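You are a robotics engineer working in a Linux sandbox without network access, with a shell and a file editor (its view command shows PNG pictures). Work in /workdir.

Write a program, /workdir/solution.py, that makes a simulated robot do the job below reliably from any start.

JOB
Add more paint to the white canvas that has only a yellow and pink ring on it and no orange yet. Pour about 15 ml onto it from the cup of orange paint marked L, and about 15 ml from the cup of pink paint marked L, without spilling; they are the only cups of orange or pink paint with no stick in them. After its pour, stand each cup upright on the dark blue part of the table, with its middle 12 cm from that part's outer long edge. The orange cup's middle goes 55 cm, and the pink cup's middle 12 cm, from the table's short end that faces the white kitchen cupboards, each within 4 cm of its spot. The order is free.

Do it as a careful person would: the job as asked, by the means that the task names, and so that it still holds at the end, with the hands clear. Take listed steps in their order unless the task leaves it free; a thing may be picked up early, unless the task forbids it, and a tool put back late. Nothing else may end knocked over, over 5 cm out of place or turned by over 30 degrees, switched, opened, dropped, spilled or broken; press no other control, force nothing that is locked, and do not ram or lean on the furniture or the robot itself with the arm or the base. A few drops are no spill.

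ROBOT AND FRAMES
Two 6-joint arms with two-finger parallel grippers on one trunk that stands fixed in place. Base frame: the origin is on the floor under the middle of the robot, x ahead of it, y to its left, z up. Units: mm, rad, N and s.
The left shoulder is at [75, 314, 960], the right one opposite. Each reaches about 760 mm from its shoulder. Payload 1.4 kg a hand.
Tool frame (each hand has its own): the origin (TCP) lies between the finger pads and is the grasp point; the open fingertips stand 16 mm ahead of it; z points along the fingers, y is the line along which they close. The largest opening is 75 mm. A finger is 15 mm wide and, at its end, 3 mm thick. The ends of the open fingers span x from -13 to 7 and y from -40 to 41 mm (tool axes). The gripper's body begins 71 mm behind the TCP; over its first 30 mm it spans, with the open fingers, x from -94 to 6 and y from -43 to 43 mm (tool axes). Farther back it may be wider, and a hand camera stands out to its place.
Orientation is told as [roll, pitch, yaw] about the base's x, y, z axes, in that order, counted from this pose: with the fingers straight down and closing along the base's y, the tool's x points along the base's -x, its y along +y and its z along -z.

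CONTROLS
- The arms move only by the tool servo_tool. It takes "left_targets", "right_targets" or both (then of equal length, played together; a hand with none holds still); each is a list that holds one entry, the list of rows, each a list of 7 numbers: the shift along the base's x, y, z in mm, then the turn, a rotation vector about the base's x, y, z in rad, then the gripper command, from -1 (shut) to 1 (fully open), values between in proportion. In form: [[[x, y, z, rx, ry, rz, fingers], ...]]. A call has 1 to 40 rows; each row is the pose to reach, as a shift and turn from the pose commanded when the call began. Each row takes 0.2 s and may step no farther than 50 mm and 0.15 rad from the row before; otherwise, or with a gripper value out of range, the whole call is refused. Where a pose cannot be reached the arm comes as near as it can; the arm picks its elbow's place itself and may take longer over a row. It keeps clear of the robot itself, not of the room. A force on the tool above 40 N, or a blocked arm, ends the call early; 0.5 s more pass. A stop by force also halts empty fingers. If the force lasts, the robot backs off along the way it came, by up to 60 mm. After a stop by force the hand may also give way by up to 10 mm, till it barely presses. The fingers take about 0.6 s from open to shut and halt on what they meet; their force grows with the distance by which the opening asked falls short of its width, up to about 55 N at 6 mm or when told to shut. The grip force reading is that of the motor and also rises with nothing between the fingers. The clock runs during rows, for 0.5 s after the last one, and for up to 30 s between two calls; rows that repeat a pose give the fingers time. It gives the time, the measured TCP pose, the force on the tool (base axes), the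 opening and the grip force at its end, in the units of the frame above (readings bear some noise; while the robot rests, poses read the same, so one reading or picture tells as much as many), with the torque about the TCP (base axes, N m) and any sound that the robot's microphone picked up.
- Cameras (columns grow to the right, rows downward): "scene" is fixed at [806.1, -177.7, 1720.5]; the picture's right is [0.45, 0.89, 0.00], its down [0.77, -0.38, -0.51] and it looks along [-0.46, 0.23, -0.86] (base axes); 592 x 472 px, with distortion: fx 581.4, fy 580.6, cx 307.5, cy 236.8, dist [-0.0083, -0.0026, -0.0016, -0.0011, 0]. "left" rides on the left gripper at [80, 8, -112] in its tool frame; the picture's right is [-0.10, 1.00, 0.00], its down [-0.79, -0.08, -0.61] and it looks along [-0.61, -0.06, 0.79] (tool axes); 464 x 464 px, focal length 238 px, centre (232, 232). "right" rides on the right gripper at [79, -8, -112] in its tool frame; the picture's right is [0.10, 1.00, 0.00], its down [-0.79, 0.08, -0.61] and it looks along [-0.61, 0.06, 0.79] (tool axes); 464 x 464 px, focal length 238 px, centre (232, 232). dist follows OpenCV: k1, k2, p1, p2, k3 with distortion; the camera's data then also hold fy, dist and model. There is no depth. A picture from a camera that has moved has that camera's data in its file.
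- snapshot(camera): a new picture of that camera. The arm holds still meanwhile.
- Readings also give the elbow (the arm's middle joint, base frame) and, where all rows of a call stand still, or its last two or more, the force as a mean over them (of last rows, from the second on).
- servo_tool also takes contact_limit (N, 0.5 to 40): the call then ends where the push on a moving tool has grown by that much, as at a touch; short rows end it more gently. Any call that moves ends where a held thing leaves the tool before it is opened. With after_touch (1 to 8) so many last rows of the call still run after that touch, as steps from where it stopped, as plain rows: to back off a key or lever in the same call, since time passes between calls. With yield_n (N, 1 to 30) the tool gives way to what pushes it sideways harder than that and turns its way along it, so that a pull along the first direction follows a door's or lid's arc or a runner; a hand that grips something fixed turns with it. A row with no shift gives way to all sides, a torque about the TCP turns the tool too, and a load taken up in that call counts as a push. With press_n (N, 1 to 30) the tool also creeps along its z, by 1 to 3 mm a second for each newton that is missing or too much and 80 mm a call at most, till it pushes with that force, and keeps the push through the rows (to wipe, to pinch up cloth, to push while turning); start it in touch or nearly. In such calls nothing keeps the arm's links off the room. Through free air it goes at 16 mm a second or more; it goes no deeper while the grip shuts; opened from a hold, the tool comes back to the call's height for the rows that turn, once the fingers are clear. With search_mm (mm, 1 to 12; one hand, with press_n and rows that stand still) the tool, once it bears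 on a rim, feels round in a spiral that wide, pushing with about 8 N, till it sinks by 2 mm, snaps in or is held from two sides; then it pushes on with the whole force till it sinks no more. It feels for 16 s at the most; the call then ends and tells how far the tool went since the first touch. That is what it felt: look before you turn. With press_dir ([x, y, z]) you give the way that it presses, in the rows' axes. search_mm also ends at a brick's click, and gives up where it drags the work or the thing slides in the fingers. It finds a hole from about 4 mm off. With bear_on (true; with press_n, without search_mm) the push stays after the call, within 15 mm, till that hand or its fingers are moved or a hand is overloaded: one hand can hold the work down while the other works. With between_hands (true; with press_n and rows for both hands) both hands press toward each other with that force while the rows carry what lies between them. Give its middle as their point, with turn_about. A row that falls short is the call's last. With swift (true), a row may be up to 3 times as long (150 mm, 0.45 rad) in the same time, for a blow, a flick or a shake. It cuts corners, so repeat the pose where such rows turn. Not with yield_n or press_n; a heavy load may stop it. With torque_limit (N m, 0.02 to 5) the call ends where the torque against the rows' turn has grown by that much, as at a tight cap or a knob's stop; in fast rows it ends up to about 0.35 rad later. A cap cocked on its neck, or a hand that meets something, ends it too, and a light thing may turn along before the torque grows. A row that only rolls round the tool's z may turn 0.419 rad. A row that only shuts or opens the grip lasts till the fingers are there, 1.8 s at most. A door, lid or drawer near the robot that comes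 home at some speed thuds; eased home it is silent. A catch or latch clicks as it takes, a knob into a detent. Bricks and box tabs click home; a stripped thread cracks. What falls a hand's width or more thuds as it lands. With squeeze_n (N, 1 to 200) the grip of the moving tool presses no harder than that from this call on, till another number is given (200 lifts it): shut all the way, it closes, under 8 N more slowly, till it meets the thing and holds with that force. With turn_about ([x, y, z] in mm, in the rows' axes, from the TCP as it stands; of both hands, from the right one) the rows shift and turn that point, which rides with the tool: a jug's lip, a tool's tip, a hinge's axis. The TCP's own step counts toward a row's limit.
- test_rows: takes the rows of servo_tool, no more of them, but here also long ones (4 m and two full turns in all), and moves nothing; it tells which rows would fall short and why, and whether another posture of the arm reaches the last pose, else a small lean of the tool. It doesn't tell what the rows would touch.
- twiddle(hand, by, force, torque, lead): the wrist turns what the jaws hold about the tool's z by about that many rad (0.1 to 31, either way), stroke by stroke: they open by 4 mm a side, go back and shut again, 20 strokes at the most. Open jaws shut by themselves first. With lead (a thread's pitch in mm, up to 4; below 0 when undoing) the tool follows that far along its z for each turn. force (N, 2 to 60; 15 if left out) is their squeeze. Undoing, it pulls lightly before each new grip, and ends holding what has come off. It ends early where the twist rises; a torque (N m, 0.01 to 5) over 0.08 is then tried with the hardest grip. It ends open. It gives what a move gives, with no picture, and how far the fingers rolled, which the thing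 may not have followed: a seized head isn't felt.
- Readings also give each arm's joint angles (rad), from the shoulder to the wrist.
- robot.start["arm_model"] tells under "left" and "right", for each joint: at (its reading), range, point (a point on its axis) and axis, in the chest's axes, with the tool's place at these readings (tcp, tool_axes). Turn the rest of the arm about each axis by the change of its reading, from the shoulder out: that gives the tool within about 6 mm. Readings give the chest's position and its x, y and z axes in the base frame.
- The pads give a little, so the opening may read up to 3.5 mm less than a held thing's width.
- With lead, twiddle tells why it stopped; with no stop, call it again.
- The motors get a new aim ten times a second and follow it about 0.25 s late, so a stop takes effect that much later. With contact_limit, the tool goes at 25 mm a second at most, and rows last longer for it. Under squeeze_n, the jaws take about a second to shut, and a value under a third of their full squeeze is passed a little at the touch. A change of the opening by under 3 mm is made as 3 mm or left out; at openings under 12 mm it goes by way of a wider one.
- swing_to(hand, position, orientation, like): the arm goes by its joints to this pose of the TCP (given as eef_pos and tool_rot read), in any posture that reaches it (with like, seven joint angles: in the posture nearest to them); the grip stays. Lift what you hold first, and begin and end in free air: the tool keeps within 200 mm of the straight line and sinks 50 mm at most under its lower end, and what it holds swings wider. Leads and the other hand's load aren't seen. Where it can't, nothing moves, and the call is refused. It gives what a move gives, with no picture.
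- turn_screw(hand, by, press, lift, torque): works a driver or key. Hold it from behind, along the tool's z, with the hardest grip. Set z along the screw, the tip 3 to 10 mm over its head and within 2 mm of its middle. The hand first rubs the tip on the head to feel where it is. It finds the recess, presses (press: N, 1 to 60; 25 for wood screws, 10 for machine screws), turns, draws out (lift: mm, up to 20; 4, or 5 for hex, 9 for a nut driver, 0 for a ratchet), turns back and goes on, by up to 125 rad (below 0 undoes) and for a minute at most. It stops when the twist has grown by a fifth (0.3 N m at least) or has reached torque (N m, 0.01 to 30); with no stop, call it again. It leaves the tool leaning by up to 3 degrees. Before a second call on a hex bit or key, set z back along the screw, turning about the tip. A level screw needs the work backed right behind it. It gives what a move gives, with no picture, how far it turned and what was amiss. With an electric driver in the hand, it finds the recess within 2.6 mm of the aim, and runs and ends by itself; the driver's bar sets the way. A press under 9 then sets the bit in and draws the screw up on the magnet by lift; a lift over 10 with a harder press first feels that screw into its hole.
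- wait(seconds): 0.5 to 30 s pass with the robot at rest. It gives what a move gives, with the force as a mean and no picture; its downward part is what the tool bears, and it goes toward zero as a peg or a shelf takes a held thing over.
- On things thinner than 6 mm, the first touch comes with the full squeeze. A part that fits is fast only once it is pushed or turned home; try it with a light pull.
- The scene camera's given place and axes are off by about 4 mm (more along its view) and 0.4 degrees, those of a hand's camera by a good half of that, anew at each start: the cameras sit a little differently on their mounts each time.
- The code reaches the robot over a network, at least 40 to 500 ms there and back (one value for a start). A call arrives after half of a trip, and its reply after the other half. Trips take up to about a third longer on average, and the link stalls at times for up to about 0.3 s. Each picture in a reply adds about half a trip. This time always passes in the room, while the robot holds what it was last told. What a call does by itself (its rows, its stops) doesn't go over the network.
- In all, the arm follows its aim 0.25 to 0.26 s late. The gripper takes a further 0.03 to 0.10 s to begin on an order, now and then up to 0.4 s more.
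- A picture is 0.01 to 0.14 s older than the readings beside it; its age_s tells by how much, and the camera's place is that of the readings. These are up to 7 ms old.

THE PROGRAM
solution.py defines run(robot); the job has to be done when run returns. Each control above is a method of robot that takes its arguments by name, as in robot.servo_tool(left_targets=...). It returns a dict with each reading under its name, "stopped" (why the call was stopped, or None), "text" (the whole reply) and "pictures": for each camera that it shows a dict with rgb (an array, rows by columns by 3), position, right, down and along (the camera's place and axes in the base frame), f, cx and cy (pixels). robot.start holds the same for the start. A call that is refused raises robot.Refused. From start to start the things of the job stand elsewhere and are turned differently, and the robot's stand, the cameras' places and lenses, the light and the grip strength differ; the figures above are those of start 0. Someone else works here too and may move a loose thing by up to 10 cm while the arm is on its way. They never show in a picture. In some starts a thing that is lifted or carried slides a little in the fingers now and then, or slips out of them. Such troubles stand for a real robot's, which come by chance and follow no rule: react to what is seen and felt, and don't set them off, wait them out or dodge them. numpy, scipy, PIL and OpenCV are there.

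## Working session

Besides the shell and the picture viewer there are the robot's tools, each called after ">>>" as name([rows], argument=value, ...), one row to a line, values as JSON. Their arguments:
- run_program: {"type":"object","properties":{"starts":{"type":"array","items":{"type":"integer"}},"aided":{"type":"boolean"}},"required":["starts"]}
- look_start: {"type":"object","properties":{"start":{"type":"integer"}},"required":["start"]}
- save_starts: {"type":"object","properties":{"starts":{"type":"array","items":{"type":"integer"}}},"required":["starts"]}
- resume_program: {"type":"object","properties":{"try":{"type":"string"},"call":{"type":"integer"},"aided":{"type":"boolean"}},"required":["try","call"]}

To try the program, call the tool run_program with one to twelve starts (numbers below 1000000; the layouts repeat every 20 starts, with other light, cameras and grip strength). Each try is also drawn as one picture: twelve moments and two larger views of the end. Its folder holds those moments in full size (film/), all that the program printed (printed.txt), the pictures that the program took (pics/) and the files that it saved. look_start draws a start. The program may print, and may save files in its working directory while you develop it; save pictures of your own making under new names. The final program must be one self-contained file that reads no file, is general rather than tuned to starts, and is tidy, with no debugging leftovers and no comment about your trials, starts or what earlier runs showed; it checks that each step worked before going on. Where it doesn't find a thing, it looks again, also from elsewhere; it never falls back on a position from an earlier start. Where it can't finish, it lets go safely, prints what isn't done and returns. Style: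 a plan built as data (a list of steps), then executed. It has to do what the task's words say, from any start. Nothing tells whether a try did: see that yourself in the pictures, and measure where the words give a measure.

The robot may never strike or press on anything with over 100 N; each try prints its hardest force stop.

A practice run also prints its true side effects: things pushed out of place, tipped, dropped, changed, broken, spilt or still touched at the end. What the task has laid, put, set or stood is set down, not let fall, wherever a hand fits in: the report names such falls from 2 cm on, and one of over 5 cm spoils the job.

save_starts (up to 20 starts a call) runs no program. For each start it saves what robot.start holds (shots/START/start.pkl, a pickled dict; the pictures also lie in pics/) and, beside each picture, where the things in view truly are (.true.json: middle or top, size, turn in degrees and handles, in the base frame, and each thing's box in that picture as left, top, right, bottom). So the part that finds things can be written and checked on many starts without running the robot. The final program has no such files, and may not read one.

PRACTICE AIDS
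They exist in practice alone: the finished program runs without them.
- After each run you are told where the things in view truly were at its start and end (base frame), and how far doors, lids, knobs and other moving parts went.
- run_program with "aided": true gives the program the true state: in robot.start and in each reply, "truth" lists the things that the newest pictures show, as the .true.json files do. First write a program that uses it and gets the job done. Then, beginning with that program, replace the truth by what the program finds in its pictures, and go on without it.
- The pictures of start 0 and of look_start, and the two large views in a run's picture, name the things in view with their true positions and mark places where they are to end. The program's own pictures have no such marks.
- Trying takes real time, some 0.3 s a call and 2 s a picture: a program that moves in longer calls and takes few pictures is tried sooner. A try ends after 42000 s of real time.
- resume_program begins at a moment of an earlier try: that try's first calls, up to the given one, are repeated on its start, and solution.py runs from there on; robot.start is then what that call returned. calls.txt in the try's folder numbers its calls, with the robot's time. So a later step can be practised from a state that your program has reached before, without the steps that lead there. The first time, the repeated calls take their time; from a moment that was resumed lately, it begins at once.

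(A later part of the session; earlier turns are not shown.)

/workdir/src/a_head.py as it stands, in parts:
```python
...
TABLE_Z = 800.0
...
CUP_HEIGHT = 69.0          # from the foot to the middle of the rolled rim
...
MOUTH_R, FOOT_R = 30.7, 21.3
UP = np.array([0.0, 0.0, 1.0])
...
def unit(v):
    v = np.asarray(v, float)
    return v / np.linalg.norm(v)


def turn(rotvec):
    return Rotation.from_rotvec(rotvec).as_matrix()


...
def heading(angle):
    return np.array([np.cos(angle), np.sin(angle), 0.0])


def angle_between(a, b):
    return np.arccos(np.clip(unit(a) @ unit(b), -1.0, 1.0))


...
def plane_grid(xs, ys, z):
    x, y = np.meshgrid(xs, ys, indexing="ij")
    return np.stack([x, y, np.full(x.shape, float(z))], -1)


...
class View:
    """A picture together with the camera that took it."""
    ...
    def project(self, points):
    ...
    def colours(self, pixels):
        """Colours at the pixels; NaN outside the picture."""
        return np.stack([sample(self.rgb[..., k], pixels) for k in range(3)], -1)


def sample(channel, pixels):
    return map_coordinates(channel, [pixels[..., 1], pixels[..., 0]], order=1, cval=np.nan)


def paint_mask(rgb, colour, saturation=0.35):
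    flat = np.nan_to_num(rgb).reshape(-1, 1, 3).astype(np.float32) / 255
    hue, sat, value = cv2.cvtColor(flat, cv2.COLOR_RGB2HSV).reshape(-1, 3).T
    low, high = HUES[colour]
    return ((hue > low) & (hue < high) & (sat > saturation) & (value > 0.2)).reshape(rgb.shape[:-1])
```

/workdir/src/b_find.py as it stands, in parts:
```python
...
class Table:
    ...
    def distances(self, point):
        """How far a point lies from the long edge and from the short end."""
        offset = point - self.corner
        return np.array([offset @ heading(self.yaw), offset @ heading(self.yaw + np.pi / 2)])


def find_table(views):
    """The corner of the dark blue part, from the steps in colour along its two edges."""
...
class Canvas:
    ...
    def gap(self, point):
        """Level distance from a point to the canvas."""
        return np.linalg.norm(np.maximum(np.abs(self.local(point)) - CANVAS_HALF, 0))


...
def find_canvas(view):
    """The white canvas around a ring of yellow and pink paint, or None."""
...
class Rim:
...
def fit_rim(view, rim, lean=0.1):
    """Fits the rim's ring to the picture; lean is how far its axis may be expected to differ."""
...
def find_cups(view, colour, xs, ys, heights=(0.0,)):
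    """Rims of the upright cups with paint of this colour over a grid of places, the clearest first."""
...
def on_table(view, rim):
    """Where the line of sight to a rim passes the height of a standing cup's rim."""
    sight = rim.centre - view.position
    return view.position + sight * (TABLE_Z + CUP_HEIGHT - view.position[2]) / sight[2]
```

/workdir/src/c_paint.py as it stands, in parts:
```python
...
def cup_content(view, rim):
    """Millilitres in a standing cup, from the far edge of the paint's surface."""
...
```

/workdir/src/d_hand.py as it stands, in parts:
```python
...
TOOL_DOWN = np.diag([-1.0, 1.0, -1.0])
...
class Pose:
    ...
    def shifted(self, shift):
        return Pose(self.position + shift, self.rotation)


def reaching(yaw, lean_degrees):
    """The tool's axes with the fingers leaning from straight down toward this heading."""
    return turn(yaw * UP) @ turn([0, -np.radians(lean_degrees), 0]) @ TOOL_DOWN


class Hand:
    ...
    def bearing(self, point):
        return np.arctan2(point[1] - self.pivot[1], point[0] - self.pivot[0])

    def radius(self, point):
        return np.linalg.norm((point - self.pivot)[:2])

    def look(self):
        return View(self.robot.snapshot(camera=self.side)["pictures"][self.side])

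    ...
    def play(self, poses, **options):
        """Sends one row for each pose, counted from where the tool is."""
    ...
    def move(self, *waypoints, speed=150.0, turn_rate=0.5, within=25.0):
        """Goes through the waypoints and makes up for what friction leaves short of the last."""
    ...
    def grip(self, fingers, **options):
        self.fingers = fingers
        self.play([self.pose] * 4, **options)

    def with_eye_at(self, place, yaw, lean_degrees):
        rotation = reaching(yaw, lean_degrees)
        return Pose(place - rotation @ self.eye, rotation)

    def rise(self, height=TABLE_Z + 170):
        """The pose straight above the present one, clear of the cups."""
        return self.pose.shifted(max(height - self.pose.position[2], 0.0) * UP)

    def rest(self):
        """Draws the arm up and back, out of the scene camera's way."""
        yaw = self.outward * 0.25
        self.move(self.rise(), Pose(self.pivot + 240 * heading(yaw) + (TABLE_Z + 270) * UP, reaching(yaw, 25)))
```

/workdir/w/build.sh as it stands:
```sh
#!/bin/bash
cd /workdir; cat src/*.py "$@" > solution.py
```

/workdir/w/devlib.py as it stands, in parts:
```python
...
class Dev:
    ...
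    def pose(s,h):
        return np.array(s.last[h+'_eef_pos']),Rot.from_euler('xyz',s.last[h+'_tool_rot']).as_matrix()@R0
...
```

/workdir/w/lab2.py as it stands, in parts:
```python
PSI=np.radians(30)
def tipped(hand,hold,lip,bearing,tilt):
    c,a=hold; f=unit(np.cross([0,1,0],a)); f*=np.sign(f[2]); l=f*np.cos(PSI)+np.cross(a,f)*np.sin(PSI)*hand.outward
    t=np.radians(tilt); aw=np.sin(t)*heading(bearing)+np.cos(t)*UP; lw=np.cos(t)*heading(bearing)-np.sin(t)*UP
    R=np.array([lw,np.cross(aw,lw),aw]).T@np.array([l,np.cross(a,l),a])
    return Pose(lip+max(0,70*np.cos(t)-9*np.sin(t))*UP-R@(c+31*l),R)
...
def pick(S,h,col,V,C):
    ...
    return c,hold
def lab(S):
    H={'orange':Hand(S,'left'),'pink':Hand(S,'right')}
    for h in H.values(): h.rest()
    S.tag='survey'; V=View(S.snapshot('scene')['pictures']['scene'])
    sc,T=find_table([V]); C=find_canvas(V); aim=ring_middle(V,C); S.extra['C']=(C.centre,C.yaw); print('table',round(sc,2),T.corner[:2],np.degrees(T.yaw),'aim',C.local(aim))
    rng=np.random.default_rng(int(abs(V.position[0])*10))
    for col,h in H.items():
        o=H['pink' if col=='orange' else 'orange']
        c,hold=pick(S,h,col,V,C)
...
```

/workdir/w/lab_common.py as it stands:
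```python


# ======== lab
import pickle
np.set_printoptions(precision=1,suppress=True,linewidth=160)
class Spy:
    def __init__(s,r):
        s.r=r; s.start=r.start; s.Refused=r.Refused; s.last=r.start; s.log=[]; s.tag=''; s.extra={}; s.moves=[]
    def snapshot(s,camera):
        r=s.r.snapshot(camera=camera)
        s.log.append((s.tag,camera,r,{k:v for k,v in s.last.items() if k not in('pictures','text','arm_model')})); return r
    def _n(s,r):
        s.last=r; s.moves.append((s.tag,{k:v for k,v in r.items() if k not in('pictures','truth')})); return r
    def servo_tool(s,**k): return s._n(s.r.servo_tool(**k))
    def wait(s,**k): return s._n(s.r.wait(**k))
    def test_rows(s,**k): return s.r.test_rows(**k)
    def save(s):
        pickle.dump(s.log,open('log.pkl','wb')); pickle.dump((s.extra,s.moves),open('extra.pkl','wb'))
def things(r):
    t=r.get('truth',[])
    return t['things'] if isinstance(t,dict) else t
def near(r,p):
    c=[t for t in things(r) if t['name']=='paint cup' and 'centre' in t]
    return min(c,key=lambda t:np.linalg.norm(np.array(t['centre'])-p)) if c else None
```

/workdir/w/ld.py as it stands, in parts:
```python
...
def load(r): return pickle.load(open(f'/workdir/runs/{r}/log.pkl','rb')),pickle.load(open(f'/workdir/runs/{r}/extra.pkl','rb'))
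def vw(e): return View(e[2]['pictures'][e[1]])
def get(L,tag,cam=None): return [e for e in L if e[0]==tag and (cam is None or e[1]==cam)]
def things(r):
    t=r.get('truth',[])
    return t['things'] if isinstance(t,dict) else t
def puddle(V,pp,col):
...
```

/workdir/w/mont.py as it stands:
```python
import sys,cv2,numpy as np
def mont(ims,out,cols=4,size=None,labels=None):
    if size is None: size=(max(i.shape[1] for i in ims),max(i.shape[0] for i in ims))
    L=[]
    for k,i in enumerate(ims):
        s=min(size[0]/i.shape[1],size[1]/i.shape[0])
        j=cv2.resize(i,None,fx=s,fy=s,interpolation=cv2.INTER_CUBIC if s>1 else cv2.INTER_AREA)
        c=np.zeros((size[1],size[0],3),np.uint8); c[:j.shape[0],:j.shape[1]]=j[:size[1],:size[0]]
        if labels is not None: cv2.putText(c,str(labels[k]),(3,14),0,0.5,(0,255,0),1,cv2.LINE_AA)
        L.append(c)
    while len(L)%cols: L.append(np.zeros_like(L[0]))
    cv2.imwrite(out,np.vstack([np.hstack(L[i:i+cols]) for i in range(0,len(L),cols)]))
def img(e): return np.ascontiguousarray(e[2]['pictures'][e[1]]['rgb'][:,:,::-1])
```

View /workdir/w/a.png

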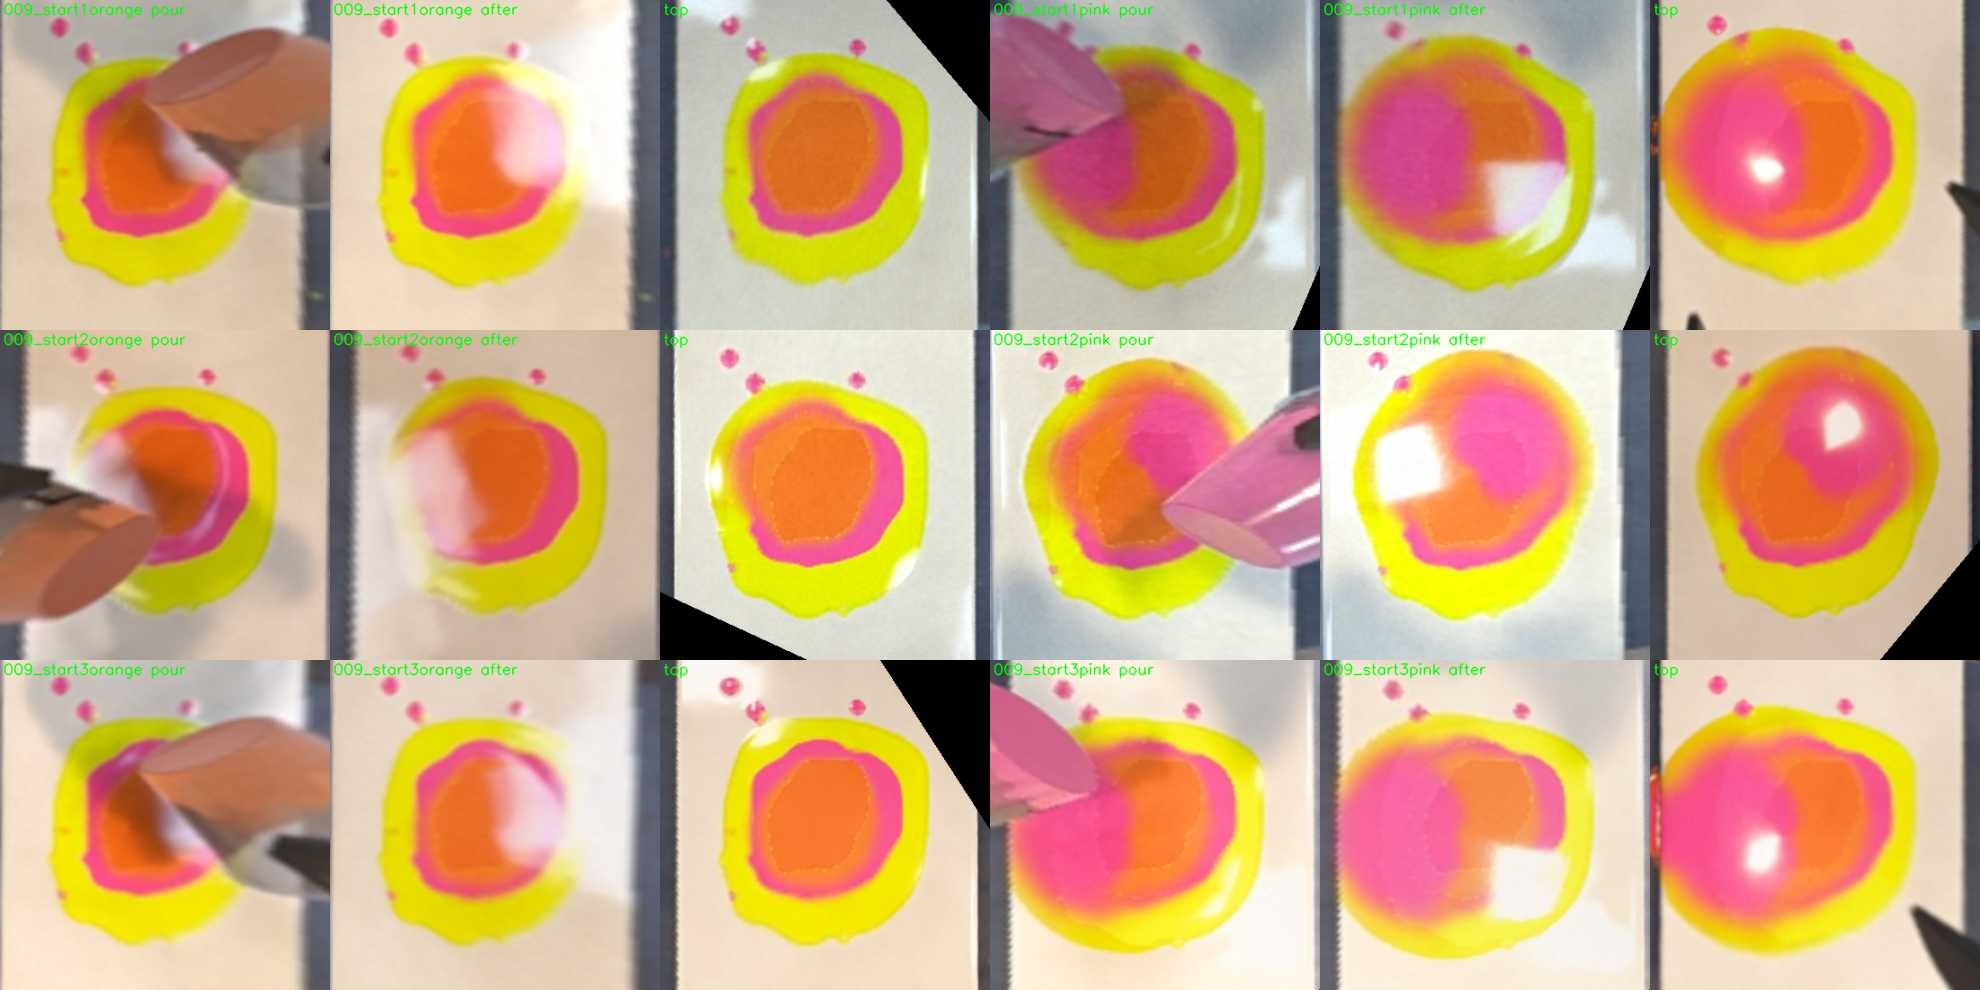

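```bash
cd /workdir; python3 - <<'E'
s=open('w/lab2.py').read()
head=s[:s.index('def lab(S):')]
open('w/lab3.py','w').write(head+'''
def tilt_of(h,hold): return np.degrees(angle_between(h.pose.rotation@hold[1],UP))
def spot(h,T,C,avoid):
    g=plane_grid(np.arange(250,650,10.),np.arange(130,480,10.)*h.outward,TABLE_Z).reshape(-1,3)
    def sc(p):
        d=T.distances(p); r=h.radius(p)
        return min(d[0]+10,270-d[0],d[1]+10,C.gap(p),*[np.linalg.norm((p-a)[:2])-40 for a in avoid],75)-0.03*abs(r-450)-0.02*abs(p[1])-100*(r>540 or r<300)
    return max(g,key=sc)
def lab(S):
    H={'orange':Hand(S,'left'),'pink':Hand(S,'right')}
    for h in H.values(): h.rest()
    S.tag='survey'; V=View(S.snapshot('scene')['pictures']['scene'])
    sc,T=find_table([V]); C=find_canvas(V); S.extra['C']=(C.centre,C.yaw)
    rng=np.random.default_rng(int(abs(V.position[0])*10))
    for col,h in H.items():
        o=H['pink' if col=='orange' else 'orange']
        c,hold=pick(S,h,col,V,C)
        aim=spot(h,T,C,[c]); S.extra[col+' pp']=aim
        y=h.bearing(aim); b0=y+h.outward*PSI; b1=y+h.outward*np.radians(97); lip=aim+3*heading(b1)+42*UP
        path=lambda ts:[tipped(h,hold,lip,b0+(b1-b0)*min(t/50,1),t) for t in ts]
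        eye=np.array([aim[0],h.outward*min(abs(aim[1])-290,-30),1010]); o.move(o.with_eye_at(eye,h.outward*np.pi/2,40))
        h.move(h.rise(TABLE_Z+140),path([0])[0].shifted(40*UP)); h.move(*path(range(0,51,10)),speed=100,turn_rate=0.35); S.tag=col+' ready'; h.look()
        th=62; h.move(*path([56,th]),turn_rate=0.15); S.tag=col+' ref'; W=o.look()
        def mask(W):
            m=paint_mask(W.rgb,col,0.5); u=W.project(aim); yy,xx=np.mgrid[:464,:464]
            return m&(np.hypot(xx-u[0],yy-u[1])<45)
        prev=mask(W); rec=[]
        while th<92:
            th+=1; p=path([th])[0]; h.play([p]*8)
            S.tag=col+' pour'; W=o.look(); t=near(S.log[-1][2],lip); m=mask(W)
            n=(m&~(cv2.dilate(prev.astype(np.uint8),np.ones((7,7),np.uint8))>0)).sum(); prev=m
            rec.append((S.last['time'],tilt_of(h,hold),t['tilt'],n))
            if n>25: break
        on=rec[-1][1]; D=rng.uniform(3,8); h.move(*path([on+D]),turn_rate=0.05); r1=tilt_of(h,hold); t1=S.last['time']
        S.tag=col+' hold'
        for k in range(2): h.wait(4); o.look()
        t=near(S.log[-1][2],lip); S.tag=col+' end'; h.look(); S.extra[col+' rec']=(rec,r1,t['tilt'],t1,S.last['time'])
        h.move(*path([on-10,45]),turn_rate=0.5); h.wait(3); h.move(*[p.shifted(40*UP) for p in path([30,20,10,0])],speed=100); o.rest()
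        print(f"on {on:.1f} off {np.mean([r[2]-r[1] for r in rec[-6:]]):.1f} n {rec[-2][3]},{rec[-1][3]} D {D:.1f} read {r1-on:.1f} true {t['tilt']} w {h.width}")
        Rp=reaching(h.bearing(c),50); Rp=turn(np.cross(Rp@hold[1],UP))@Rp; P=Pose(c-Rp@hold[0],Rp)
        h.move(P.shifted(70*UP),P.shifted(20*UP)); h.move(P.shifted(-3*UP),speed=25,within=3); S.tag=col+' down'; h.look()
        h.grip(1); y=h.bearing(c); f=heading(y); h.move(h.pose.shifted(-35*f+5*UP),speed=50); h.move(h.pose.shifted(60*UP))
        h.move(h.with_eye_at(c-115*f+140*UP,y,30 if h.radius(c)<560 else 38)); S.tag=col+' look1'; h.look(); h.wait(25); h.look()
        h.rest(); S.tag=col+' puddle'; V=View(S.snapshot('scene')['pictures']['scene'])
''')
E
w/build.sh w/lab_common.py w/lab3.py; python3 -c "import solution"
```

```text
(no output)
```

>>> run_program(starts=[4,5,6,7], aided=true)

```text
start 4: the program ran to its end; ended at 348 s after 205 calls; force stops 0; side effects: spilled 51 ml or g; something was spilt; picture: runs/010_start4/film.png
truly, at the start (base frame, mm): paint cup middle [492.0, 294.0, 835.0], turned 82.0 degrees; ring patterned canvas middle [383.0, -11.0, 809.0], turned 74.0 degrees; paint cup middle [467.0, -193.0, 835.0], turned 8.0 degrees; paint cup middle [672.0, -278.0, 837.0], turned -90.0 degrees; paint cup middle [678.0, -213.0, 837.0], turned -90.0 degrees; yellow-tipped cup-a stirring stick middle [685.0, -198.0, 856.0], turned -114.0 degrees; paint cup middle [670.0, -127.0, 837.0], turned -90.0 degrees; orange-tipped cup-a stirring stick middle [675.0, -111.0, 856.0], turned -108.0 degrees; plastic tumbler middle [681.0, 660.0, 838.0], turned -90.0 degrees; paint cup middle [681.0, 339.0, 837.0], turned -90.0 degrees; orange-tipped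 cup-g stirring stick middle [684.0, 323.0, 856.0], turned 99.0 degrees; paper cup middle [775.0, -63.0, 831.0], turned -90.0 degrees
truly, at the end (base frame, mm): paint cup middle [492.0, 295.0, 835.0], turned 84.0 degrees; ring patterned canvas middle [383.0, -11.0, 809.0], turned 74.0 degrees; paint cup middle [475.0, -194.0, 835.0], turned 5.0 degrees
orange v0 29.6 w 51.8 52.1
on 92.1 off -5.0 n 0,0 D 8.0 read 7.8 true 95 w 51.6
pink v0 31.2 w 52.6 52.6
on 91.6 off -4.8 n 0,0 D 5.4 read 5.7 true 93 w 52.3

start 5: the program ran to its end; ended at 366 s after 209 calls; force stops 0; side effects: spilled 49 ml or g; something was spilt; picture: runs/010_start5/film.png
truly, at the start (base frame, mm): paint cup middle [523.0, 281.0, 835.0], turned -2.0 degrees; ring patterned canvas middle [443.0, -27.0, 808.0], turned 97.0 degrees; paint cup middle [587.0, -257.0, 835.0], turned -65.0 degrees; paint cup middle [772.0, -278.0, 837.0], turned -90.0 degrees; pink-tipped cup-a stirring stick middle [786.0, -275.0, 854.0], turned -168.0 degrees; paint cup middle [778.0, -213.0, 837.0], turned -90.0 degrees; yellow-tipped cup-a stirring stick middle [785.0, -198.0, 856.0], turned -114.0 degrees; paint cup middle [770.0, -127.0, 837.0], turned -90.0 degrees; orange-tipped cup-a stirring stick middle [775.0, -111.0, 856.0], turned -108.0 degrees
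truly, at the end (base frame, mm): paint cup middle [522.0, 282.0, 835.0], turned -5.0 degrees; ring patterned canvas middle [443.0, -27.0, 808.0], turned 97.0 degrees; paint cup middle [589.0, -251.0, 835.0], turned -59.0 degrees
orange v0 31.4 w 49.8 50.2
on 92.3 off -3.0 n 0,0 D 3.6 read 3.2 true 93 w 50.2
pink v0 32.7 w 50.9 50.9
on 92.1 off -2.8 n 0,0 D 3.9 read 3.7 true 93 w 50.9

start 6: the program ran to its end; ended at 292 s after 124 calls; force stops 0; side effects: spilled 19 ml or g; something was spilt; picture: runs/010_start6/film.png
truly, at the start (base frame, mm): paint cup middle [519.0, 295.0, 835.0], turned -126.0 degrees; ring patterned canvas middle [456.0, -3.0, 810.0], turned 37.0 degrees; pouring table top [746.0, 284.0, 800.0], turned -90.0 degrees; paint cup middle [547.0, -277.0, 835.0], turned 6.0 degrees; paint cup middle [722.0, -278.0, 837.0], turned -90.0 degrees; pink-tipped cup-a stirring stick middle [736.0, -275.0, 854.0], turned -168.0 degrees; paint cup middle [728.0, -213.0, 837.0], turned -90.0 degrees; yellow-tipped cup-a stirring stick middle [735.0, -198.0, 856.0], turned -114.0 degrees; paint cup middle [720.0, -127.0, 837.0], turned -90.0 degrees; orange-tipped cup-a stirring stick middle [725.0, -111.0, 856.0], turned -108.0 degrees
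truly, at the end (base frame, mm): paint cup middle [521.0, 293.0, 835.0], turned -127.0 degrees; ring patterned canvas middle [456.0, -3.0, 810.0], turned 37.0 degrees; paint cup middle [551.0, -271.0, 835.0], turned 6.0 degrees
orange v0 25.9 w 51.5 50.2
on 68.3 off 2.0 n 0,73 D 3.5 read 3.4 true 74 w 50.2
pink v0 33.9 w 51.2 51.2
on 75.1 off -5.0 n 0,35 D 5.7 read 5.5 true 75 w 51.2

start 7: the program ran to its end; ended at 360 s after 167 calls; force stops 0; side effects: spilled 37 ml or g; something was spilt; picture: runs/010_start7/film.png
truly, at the start (base frame, mm): paint cup middle [480.0, 308.0, 835.0], turned -68.0 degrees; ring patterned canvas middle [363.0, 86.0, 808.0], turned 89.0 degrees; paint cup middle [429.0, -218.0, 835.0], turned -122.0 degrees; paint cup middle [672.0, -228.0, 837.0], turned -90.0 degrees; pink-tipped cup-a stirring stick middle [686.0, -225.0, 854.0], turned -168.0 degrees; paint cup middle [678.0, -163.0, 837.0], turned -90.0 degrees; yellow-tipped cup-a stirring stick middle [685.0, -148.0, 856.0], turned -114.0 degrees; paint cup middle [670.0, -77.0, 837.0], turned -90.0 degrees; orange-tipped cup-a stirring stick middle [675.0, -61.0, 856.0], turned -108.0 degrees; paper cup middle [794.0, -251.0, 831.0], turned -90.0 degrees; plastic tumbler middle [681.0, 710.0, 838.0], turned -90.0 degrees; orange-tipped cup-g stirring stick middle [684.0, 373.0, 856.0], turned 99.0 degrees; paper cup middle [782.0, -78.0, 831.0], turned -80.0 degrees
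truly, at the end (base frame, mm): paint cup middle [482.0, 306.0, 835.0], turned -70.0 degrees; ring patterned canvas middle [363.0, 86.0, 808.0], turned 89.0 degrees; paint cup middle [431.0, -216.0, 835.0], turned -121.0 degrees; pink-tipped cup-g stirring stick middle [658.0, 239.0, 854.0], turned -12.0 degrees; paint cup middle [671.0, 303.0, 837.0], turned -90.0 degrees
orange v0 26.3 w 52.5 51.8
on 92.2 off -2.0 n 1,0 D 3.6 read 3.3 true 94 w 51.8
pink v0 37.8 w 52.8 52.8
on 70.1 off -1.3 n 1,77 D 6.3 read 5.9 true 74 w 52.8
```

```bash
cd /workdir/w; cat > t14.py <<'E'
from ld import *
ims=[];lab=[]
for r in sys.argv[1:]:
    L,(X,M)=load(r)
    for col,o in (('orange','right'),('pink','left')):
        A_,rgb=puddle(vw(get(L,col+' puddle')[0]),X[col+' pp'],col); print(r,col,round(A_),round(25.3*(A_/7000)**1.05,1),X[col+' pp'])
        P=get(L,col+' pour')+get(L,col+' hold'); rec=X[col+' rec'][0]
        k0=next((i for i,q in enumerate(rec) if q[2]>=69),len(rec)-3); k0=min(k0,len(P)-8)
        for k in range(k0,k0+8):
            e=P[k]; u=vw(e).project(X[col+' pp']).astype(int); y0=max(0,u[1]-50); ims.append(img(e)[y0:y0+120,u[0]-60:u[0]+60]); lab.append(f"{r[-2:]} {rec[k][2] if k<len(rec) else 'h'}")
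mont(ims,'a.png',8,(220,220),lab)
E
python3 t14.py 010_start4 010_start5 010_start6 010_start7
```

```text
010_start4 orange 7566 27.5 [420. 160. 800.]
010_start4 pink 6324 22.7 [ 350. -220.  800.]
010_start5 orange 6931 25.0 [480. 160. 800.]
010_start5 pink 6993 25.3 [ 480. -200.  800.]
010_start6 orange 1957 6.6 [420. 240. 800.]
010_start6 pink 3717 13.0 [ 440. -230.  800.]
010_start7 orange 6901 24.9 [370. 270. 800.]
010_start7 pink 3474 12.1 [ 350. -130.  800.]
```

View /workdir/w/a.png

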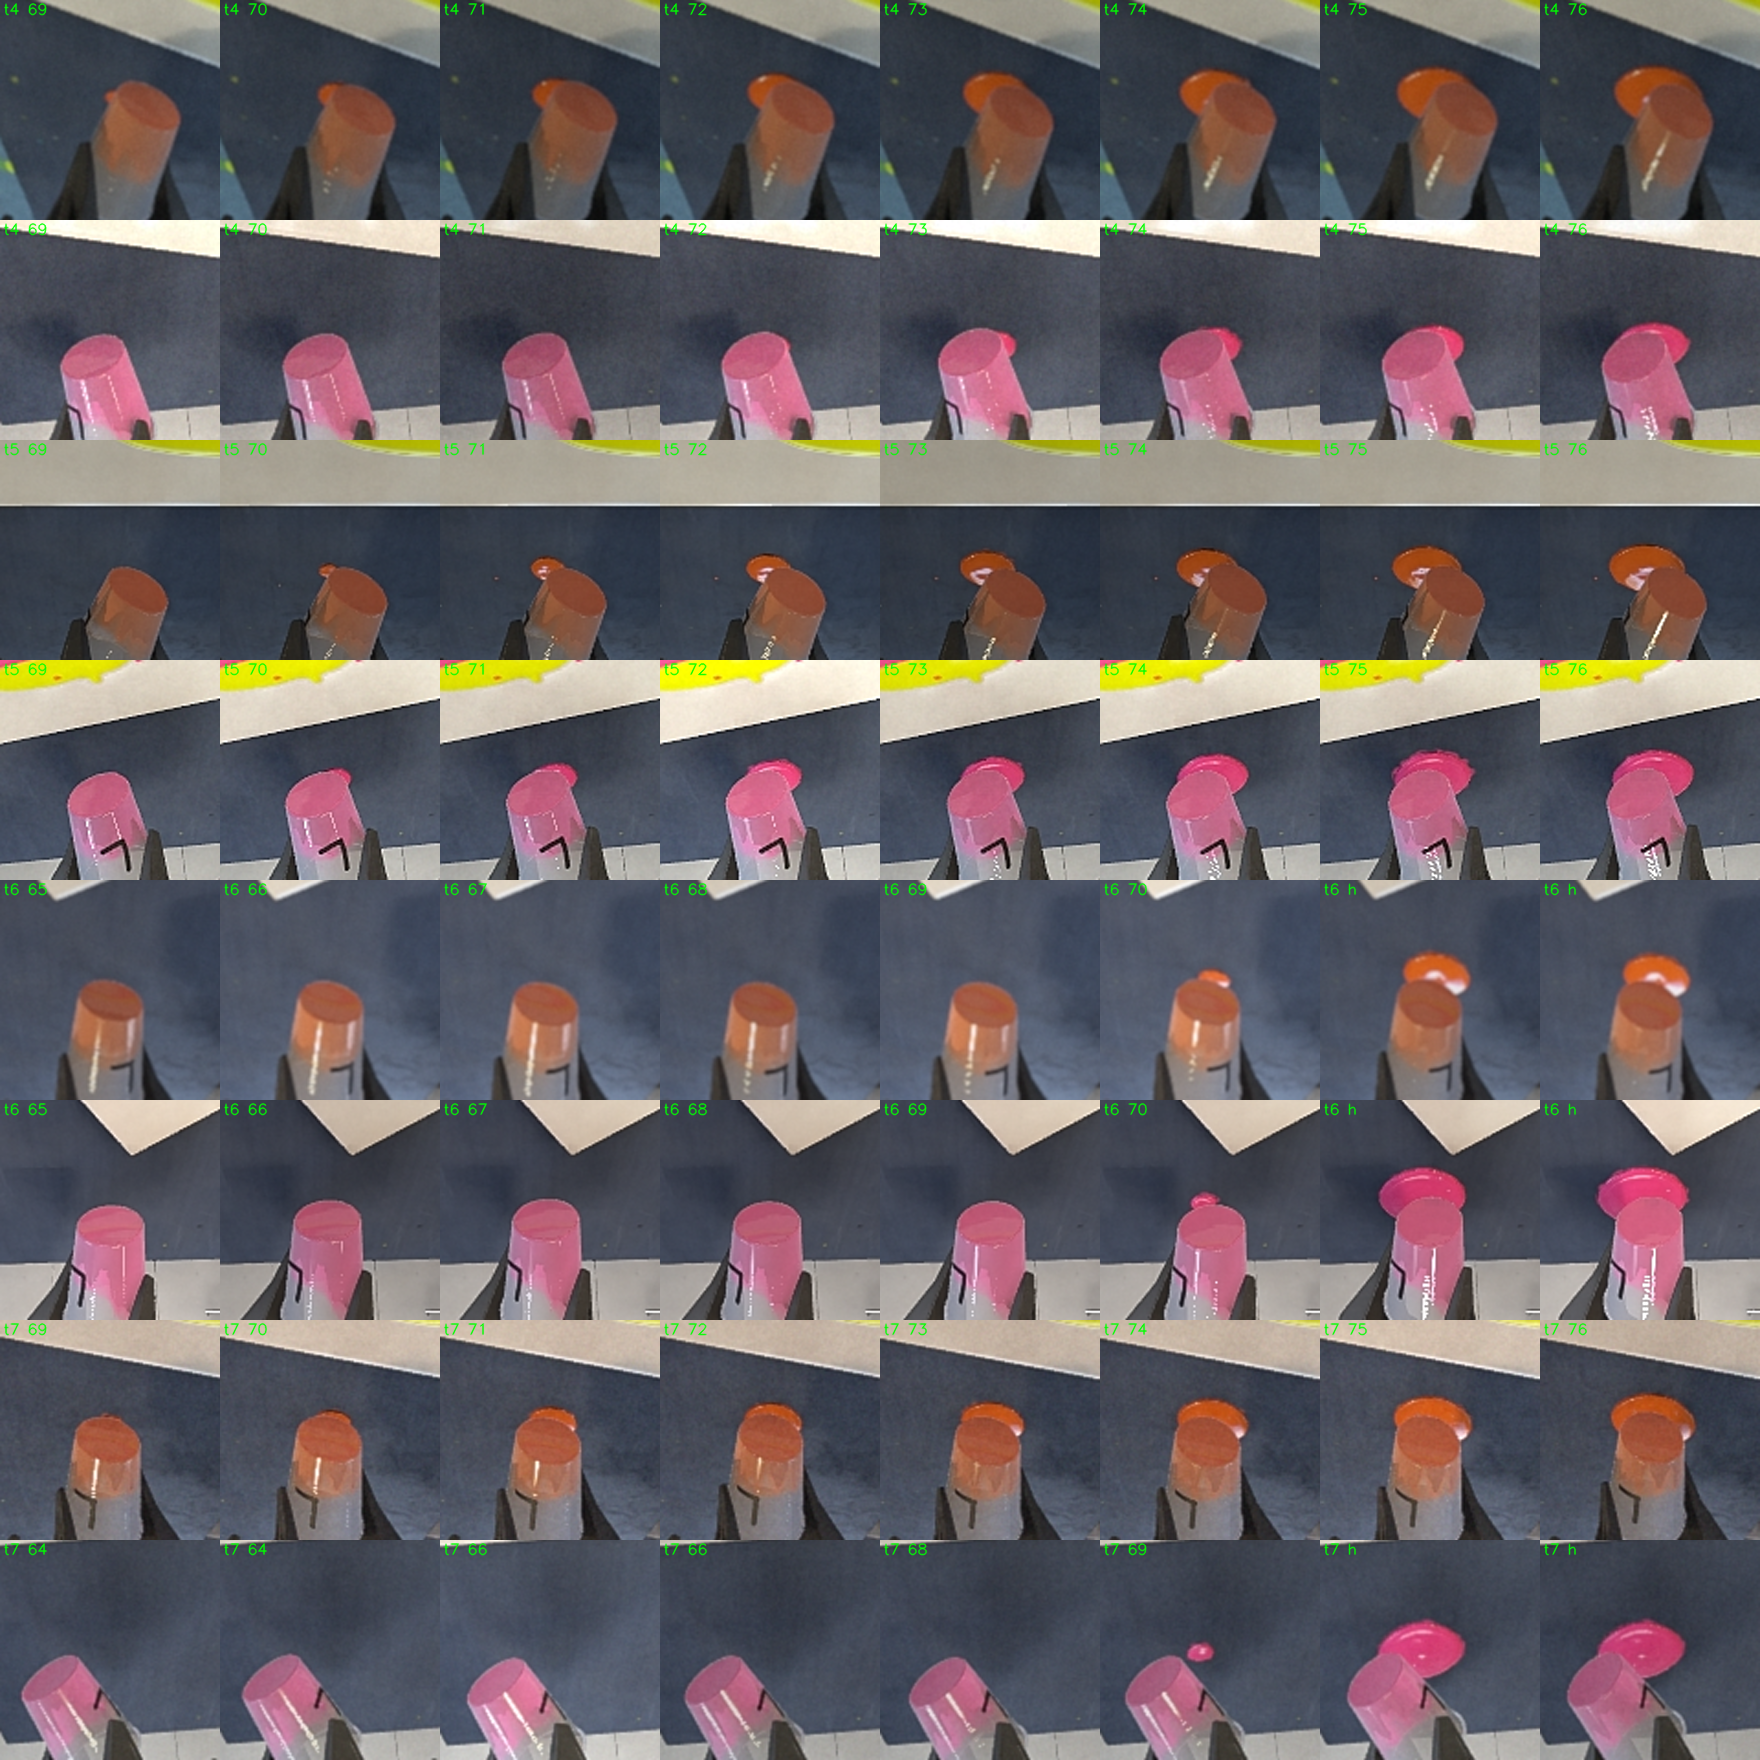

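```bash
cd /workdir/w; cat > t15.py <<'E'
from ld import *
def plumb(view, rim):
    """The rim with its axis drawn through the foot, whose near edge shows against the table."""
    warm = view.rgb[..., 0] - 0.5 * view.rgb[..., 2]
    for reach in (5.0, 2.5, 1.5):
        near = unit(np.cross(rim.axis, np.cross(view.position - rim.centre, rim.axis)))
        side = np.cross(rim.axis, near)
        t = np.linspace(-1.15, 1.15, 41)[:, None]
        spokes = np.cos(t) * near + np.sin(t) * side
        foot = rim.centre - CUP_HEIGHT * rim.axis
        offsets = np.arange(-reach - 1, reach + 1.01, 0.1)
        profile = sample(warm, view.project(foot + (FOOT_R + offsets[:, None]) * spokes[:, None]))
        drop = np.nan_to_num(profile[:, :-20] - profile[:, 20:])
        seen = drop.max(1) > 12
        if seen.sum() < 15:
            return rim
        found = offsets[10 + drop.argmax(1)][seen]
        fit = least_squares(lambda x: spokes[seen] @ (x[0] * near + x[1] * side) - found, [0, 0], loss="soft_l1", f_scale=0.3)
        rim = fit_rim(view, Rim(rim.centre, unit(rim.centre - foot - fit.x[0] * near - fit.x[1] * side)), 1e-4)
    return rim
truth={('008_start1','orange'):25.4,('008_start1','pink'):26.5,('008_start2','orange'):24.3,('008_start3','orange'):24.7,('008_start3','pink'):29.5,
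('009_start1','orange'):25.4,('009_start1','pink'):26.5,('009_start2','orange'):24.3,('009_start3','orange'):24.7,('009_start3','pink'):29.5,
('010_start4','orange'):28,('010_start4','pink'):23.3,('010_start5','orange'):25,('010_start5','pink'):25.3,('010_start7','orange'):25.2}
poured={('010_start6','orange'):6.5,('010_start6','pink'):12.8,('010_start7','pink'):12.1}
if __name__=='__main__':
  ims=[];lab=[]
  for r in sorted(glob.glob('/workdir/runs/0[01][089]_start*')):
    r=r.split('/')[-1]; L,(X,M)=load(r)
    for col in ('orange','pink'):
        if col+' rim' not in X: continue
        o=f"{r} {col:6s} d={truth.get((r,col),0):4.1f} p={poured.get((r,col),0):4.1f} "
        for e in get(L,col+' look')[-1:]+get(L,col+' look1'):
            V=vw(e); c=X[col+' rim'][0]
            R=find_cups(V,col,c[0]+np.arange(-40,40,2.),c[1]+np.arange(-40,40,2.),(-10,0,10))
            if not R: o+=' | none'; continue
            r0=fit_rim(V,R[0],0.2); r1=plumb(V,r0); o+=f" | {cup_content(V,r0):4.1f} {cup_content(V,r1):4.1f} {np.degrees((r1.axis-r0.axis)[:2])} {r1.support:.2f}"
            if r.startswith('010') and e is not (get(L,col+' look1') or [0])[0]:
                u=V.project(r1.centre-30*r1.axis); x0,y0=int(u[0]-70),max(0,int(u[1]-70)); ims.append(img(e)[y0:y0+140,x0:x0+140]); lab.append(r+e[0])
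        print(o)
  mont(ims,'a.png',4,(450,450),lab)
E
python3 t15.py
```

```text
008_start1 orange d=25.4 p= 0.0  | 30.0 29.4 [-0.2  0.2] 1.00
008_start1 pink   d=26.5 p= 0.0  | 31.4 31.0 [-0.3  0.1] 1.00
008_start2 orange d=24.3 p= 0.0  | 31.4 30.7 [-0.4  0.2] 1.00
008_start3 orange d=24.7 p= 0.0  | 29.3 30.0 [0.2 0.1] 0.92
008_start3 pink   d=29.5 p= 0.0  | 33.9 33.9 [0.1 0.2] 1.00
009_start1 orange d=25.4 p= 0.0  | 30.0 29.1 [-0.1  0.3] 1.00
009_start1 pink   d=26.5 p= 0.0  | 32.5 31.4 [-0.3  0.1] 1.00
009_start2 orange d=24.3 p= 0.0  | 31.0 30.3 [-0.3  0.2] 0.99
009_start2 pink   d= 0.0 p= 0.0  | 36.7 36.3 [-0.   0.2] 1.00
009_start3 orange d=24.7 p= 0.0  | 29.8 30.1 [0.1 0. ] 0.91
009_start3 pink   d=29.5 p= 0.0  | 33.9 34.3 [0.  0.3] 1.00
010_start4 orange d=28.0 p= 0.0  | 29.6 28.9 [-0.3  0.4] 0.91 | 40.5 38.8 [-0.5  0.3] 1.00 | 42.6 41.6 [-0.5  0.2] 1.00
010_start4 pink   d=23.3 p= 0.0  | 31.2 31.0 [-0. -0.] 1.00 | 60.0 59.6 [-0.2  0.1] 1.00 | 55.6 55.6 [-0.2  0.1] 1.00
010_start5 orange d=25.0 p= 0.0  | 31.4 30.5 [-0.7  0.1] 0.97 | 52.5 51.1 [-0.6  0.2] 1.00 | 51.7 50.5 [-0.6  0.1] 1.00
010_start5 pink   d=25.3 p= 0.0  | 32.7 31.6 [-0.5  0.2] 1.00 |  6.3 103.5 [-0.6  0.2] 1.00 | 68.0 103.5 [-0.5  0.2] 1.00
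010_start6 orange d= 0.0 p= 6.5  | 25.9 30.7 [-0.5  0.1] 0.96 | 17.3 17.0 [-0.6  0.2] 0.99 | 18.3 62.1 [-0.6  0.1] 1.00
010_start6 pink   d= 0.0 p=12.8  | 33.9 32.9 [-0.5  0.1] 1.00 | 18.6 18.3 [-0.3  0.2] 1.00 | 19.6 19.3 [-0.2  0.3] 1.00
010_start7 orange d=25.2 p= 0.0  | 26.3 25.6 [-0.3  0.1] 0.95 | 52.3 54.1 [-0.4  0.1] 1.00 | 54.6 52.7 [-0.5  0.2] 1.00
010_start7 pink   d= 0.0 p=12.1  | 37.8 37.1 [-0.3  0.2] 1.00 | 18.6 17.6 [-0.6  0.1] 0.99 | 19.3 18.0 [-0.5  0.1] 1.00
```

View /workdir/w/a.png

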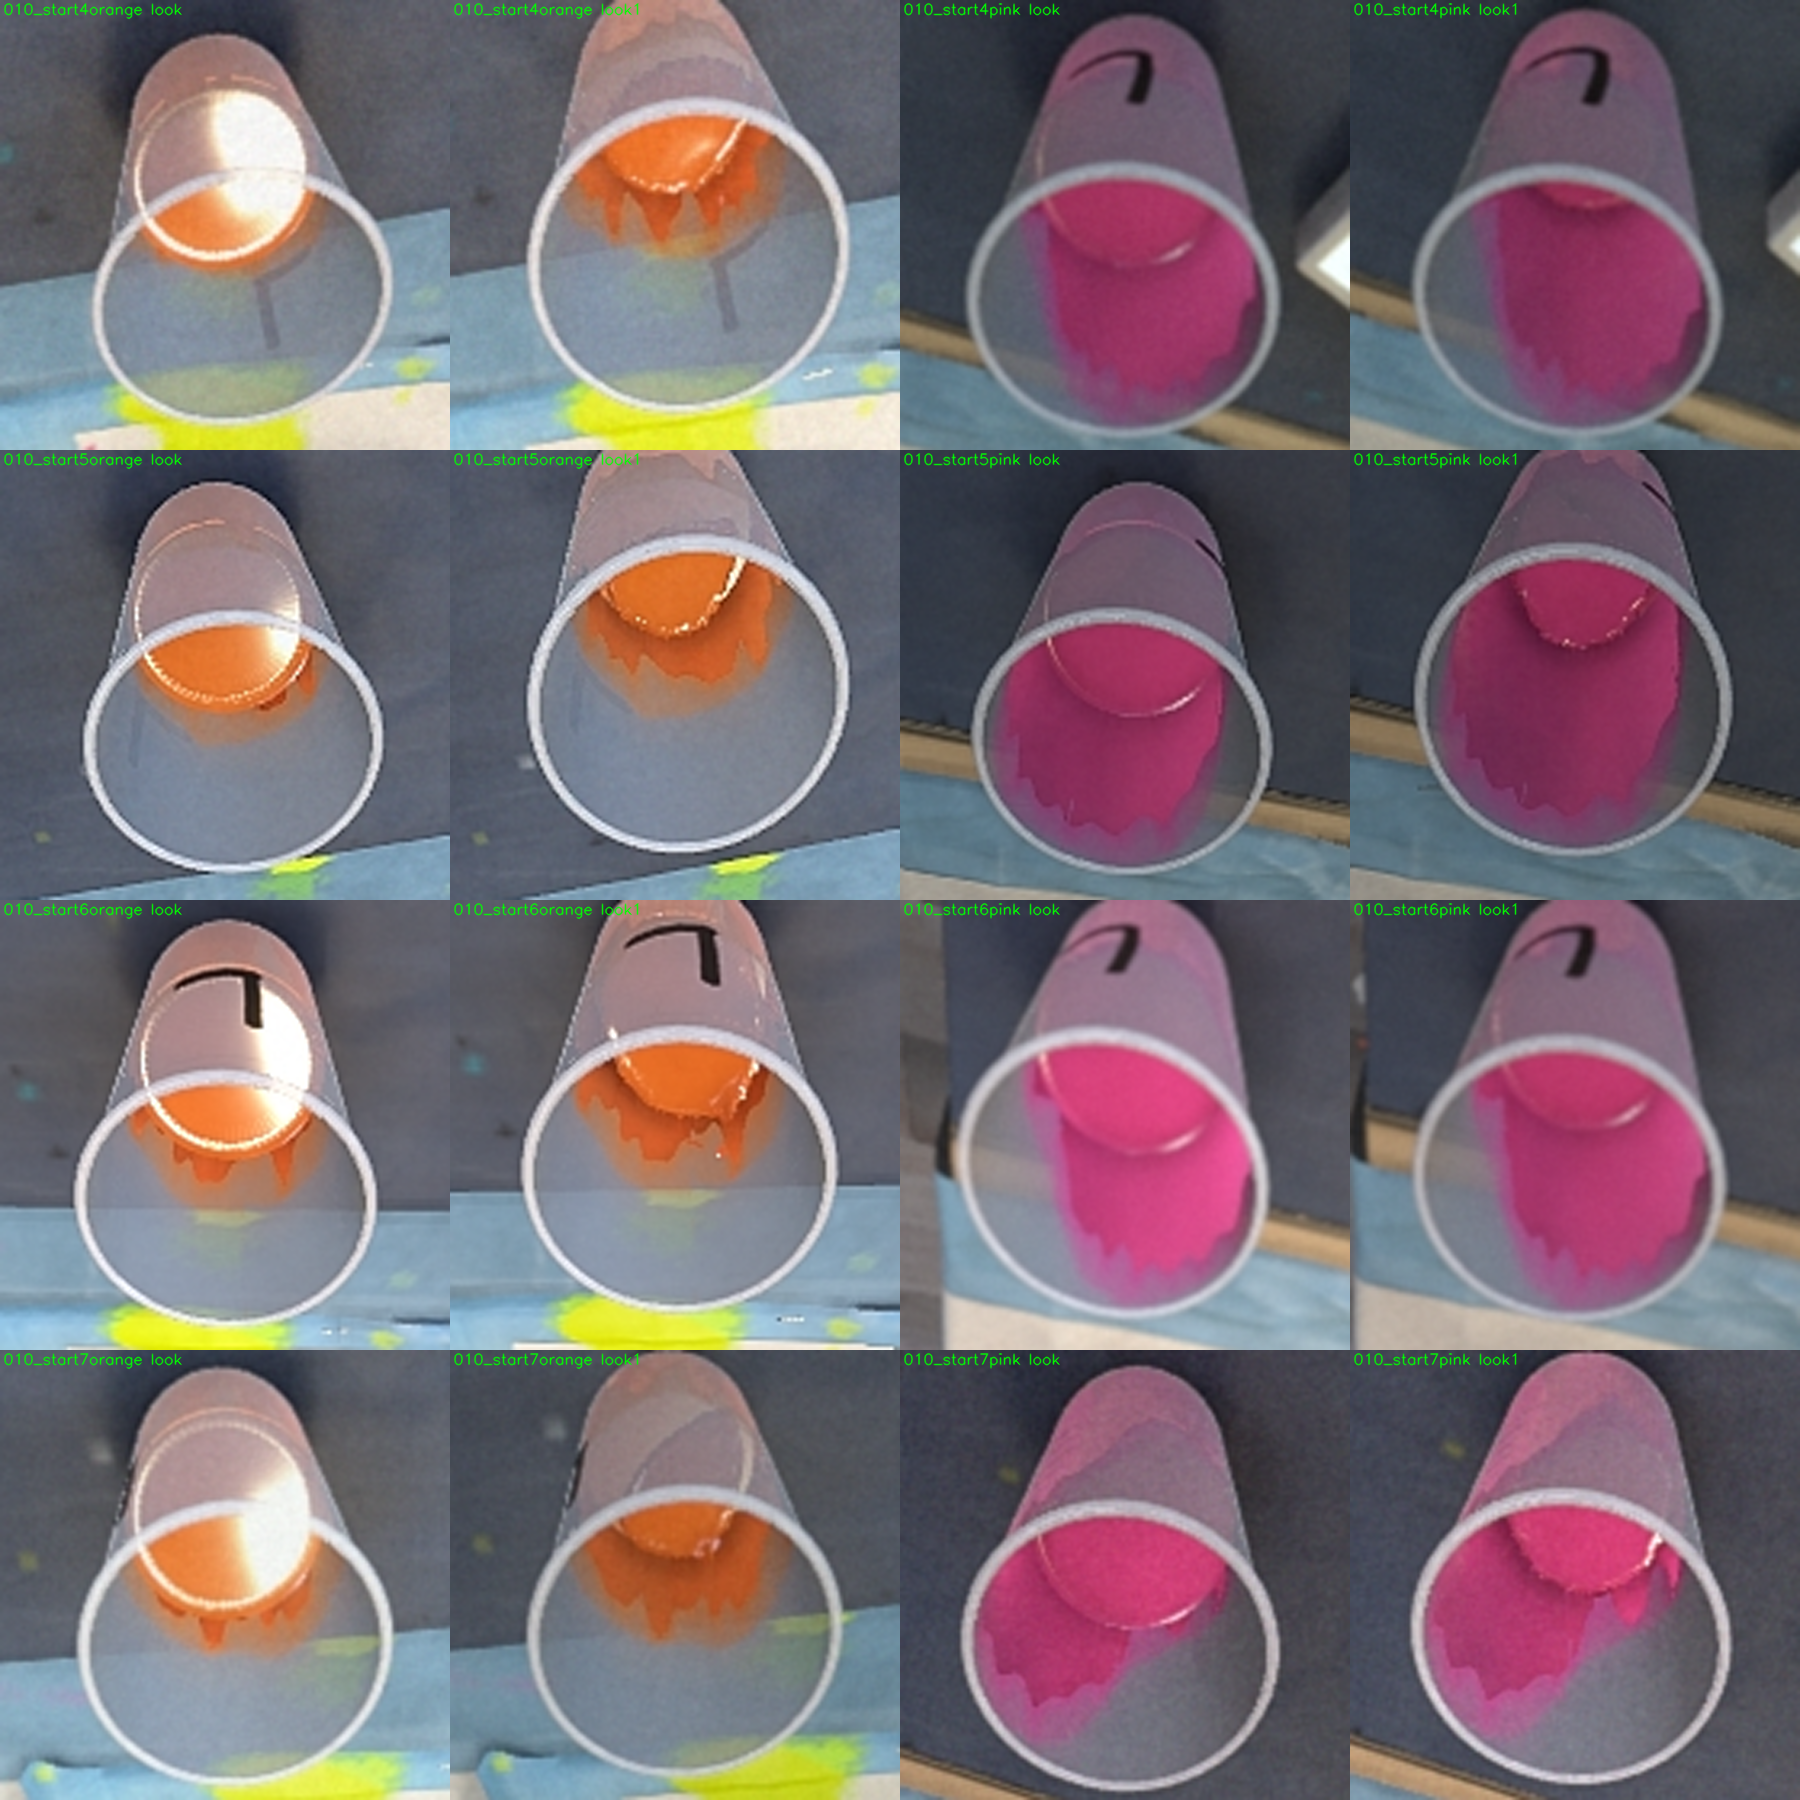

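```bash
cd /workdir/w; cat > t16.py <<'E'
from ld import *
ims=[];lab=[]
for r in ('010_start4','010_start5','010_start6','010_start7'):
    L,(X,M)=load(r)
    for col,sg in (('orange',1),('pink',-1)):
        pp=X[col+' pp']; V=vw(get(L,col+' puddle')[0]); g=plane_grid(pp[0]+np.arange(-90,90,.5),pp[1]+np.arange(-90,90,.5),803)
        m=paint_mask(V.colours(V.project(g)),col,0.55); n,lb,st,_=cv2.connectedComponentsWithStats(m.astype(np.uint8)); c=g[lb==1+st[1:,4].argmax()].mean(0)
        # scene error from the cup
        e=get(L,col+' puddle')[0]; c0=X[col+' rim'][0]; R=find_cups(V,col,c0[0]+np.arange(-40,40,2.),c0[1]+np.arange(-40,40,2.))
        t=min([t for t in things(e[2]) if t['name']=='paint cup'],key=lambda t:np.linalg.norm(np.array(t['centre'])-c0)); err=(on_table(V,R[0])-t['centre'])*[1,1,0]
        b=np.arctan2(pp[1]-300*sg,pp[0]-60)+sg*np.radians(97); d=c-err-pp-3*heading(b)
        e=get(L,col+' end')[0]; side='left' if sg>0 else 'right'; Rt=Rotation.from_euler('xyz',e[3][side+'_tool_rot']).as_matrix()@TOOL_DOWN; h=X[col+' hold']
        cc=np.array(e[3][side+'_eef_pos'])+Rt@(h[0]-34*h[1]); t=min([t for t in things(e[2]) if t['name']=='paint cup'],key=lambda t:np.linalg.norm(np.array(t['centre'])-cc)); dd=np.array(t['centre'])-cc
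        print(r,col,'landing L,m',np.array([d@heading(b),d@heading(b-sg*np.pi/2)]),'cup err L,m,z',np.array([dd@heading(b),dd@heading(b-sg*np.pi/2),dd[2]]),'scene err',err[:2])
        for tag in ('shut','lift','ready','end','down'): ims.append(img(get(L,col+' '+tag)[0])[110:290,150:310]); lab.append(r[-1]+tag)
mont(ims,'a.png',10,(192,216),lab)
E
python3 t16.py
```

```text
010_start4 orange landing L,m [0.7 5.3] cup err L,m,z [ 1.5  3.2 -7. ] scene err [-6.  -8.1]
010_start4 pink landing L,m [-5.1 -5.2] cup err L,m,z [ -4.3  -0.2 -10.4] scene err [-1.5 -7.5]
010_start5 orange landing L,m [ 2.6 -2.1] cup err L,m,z [ 2.2 -1.9 -3.3] scene err [0.1 5.8]
010_start5 pink landing L,m [-4.4  2.7] cup err L,m,z [ 1.3  1.6 -3. ] scene err [-6.4  3.5]
010_start6 orange landing L,m [-4.6 -2. ] cup err L,m,z [3.2 3.6 4.4] scene err [ 1.4 10.1]
010_start6 pink landing L,m [-8.7 -4.6] cup err L,m,z [ 0.3 -4.3  4.4] scene err [ 2.4 15.5]
010_start7 orange landing L,m [-2.2  0.3] cup err L,m,z [-1.2  0.5 -3.2] scene err [5.1 3. ]
010_start7 pink landing L,m [-7.6 -3.1] cup err L,m,z [-1.7 -4.4  0.2] scene err [5.5 6.2]
```

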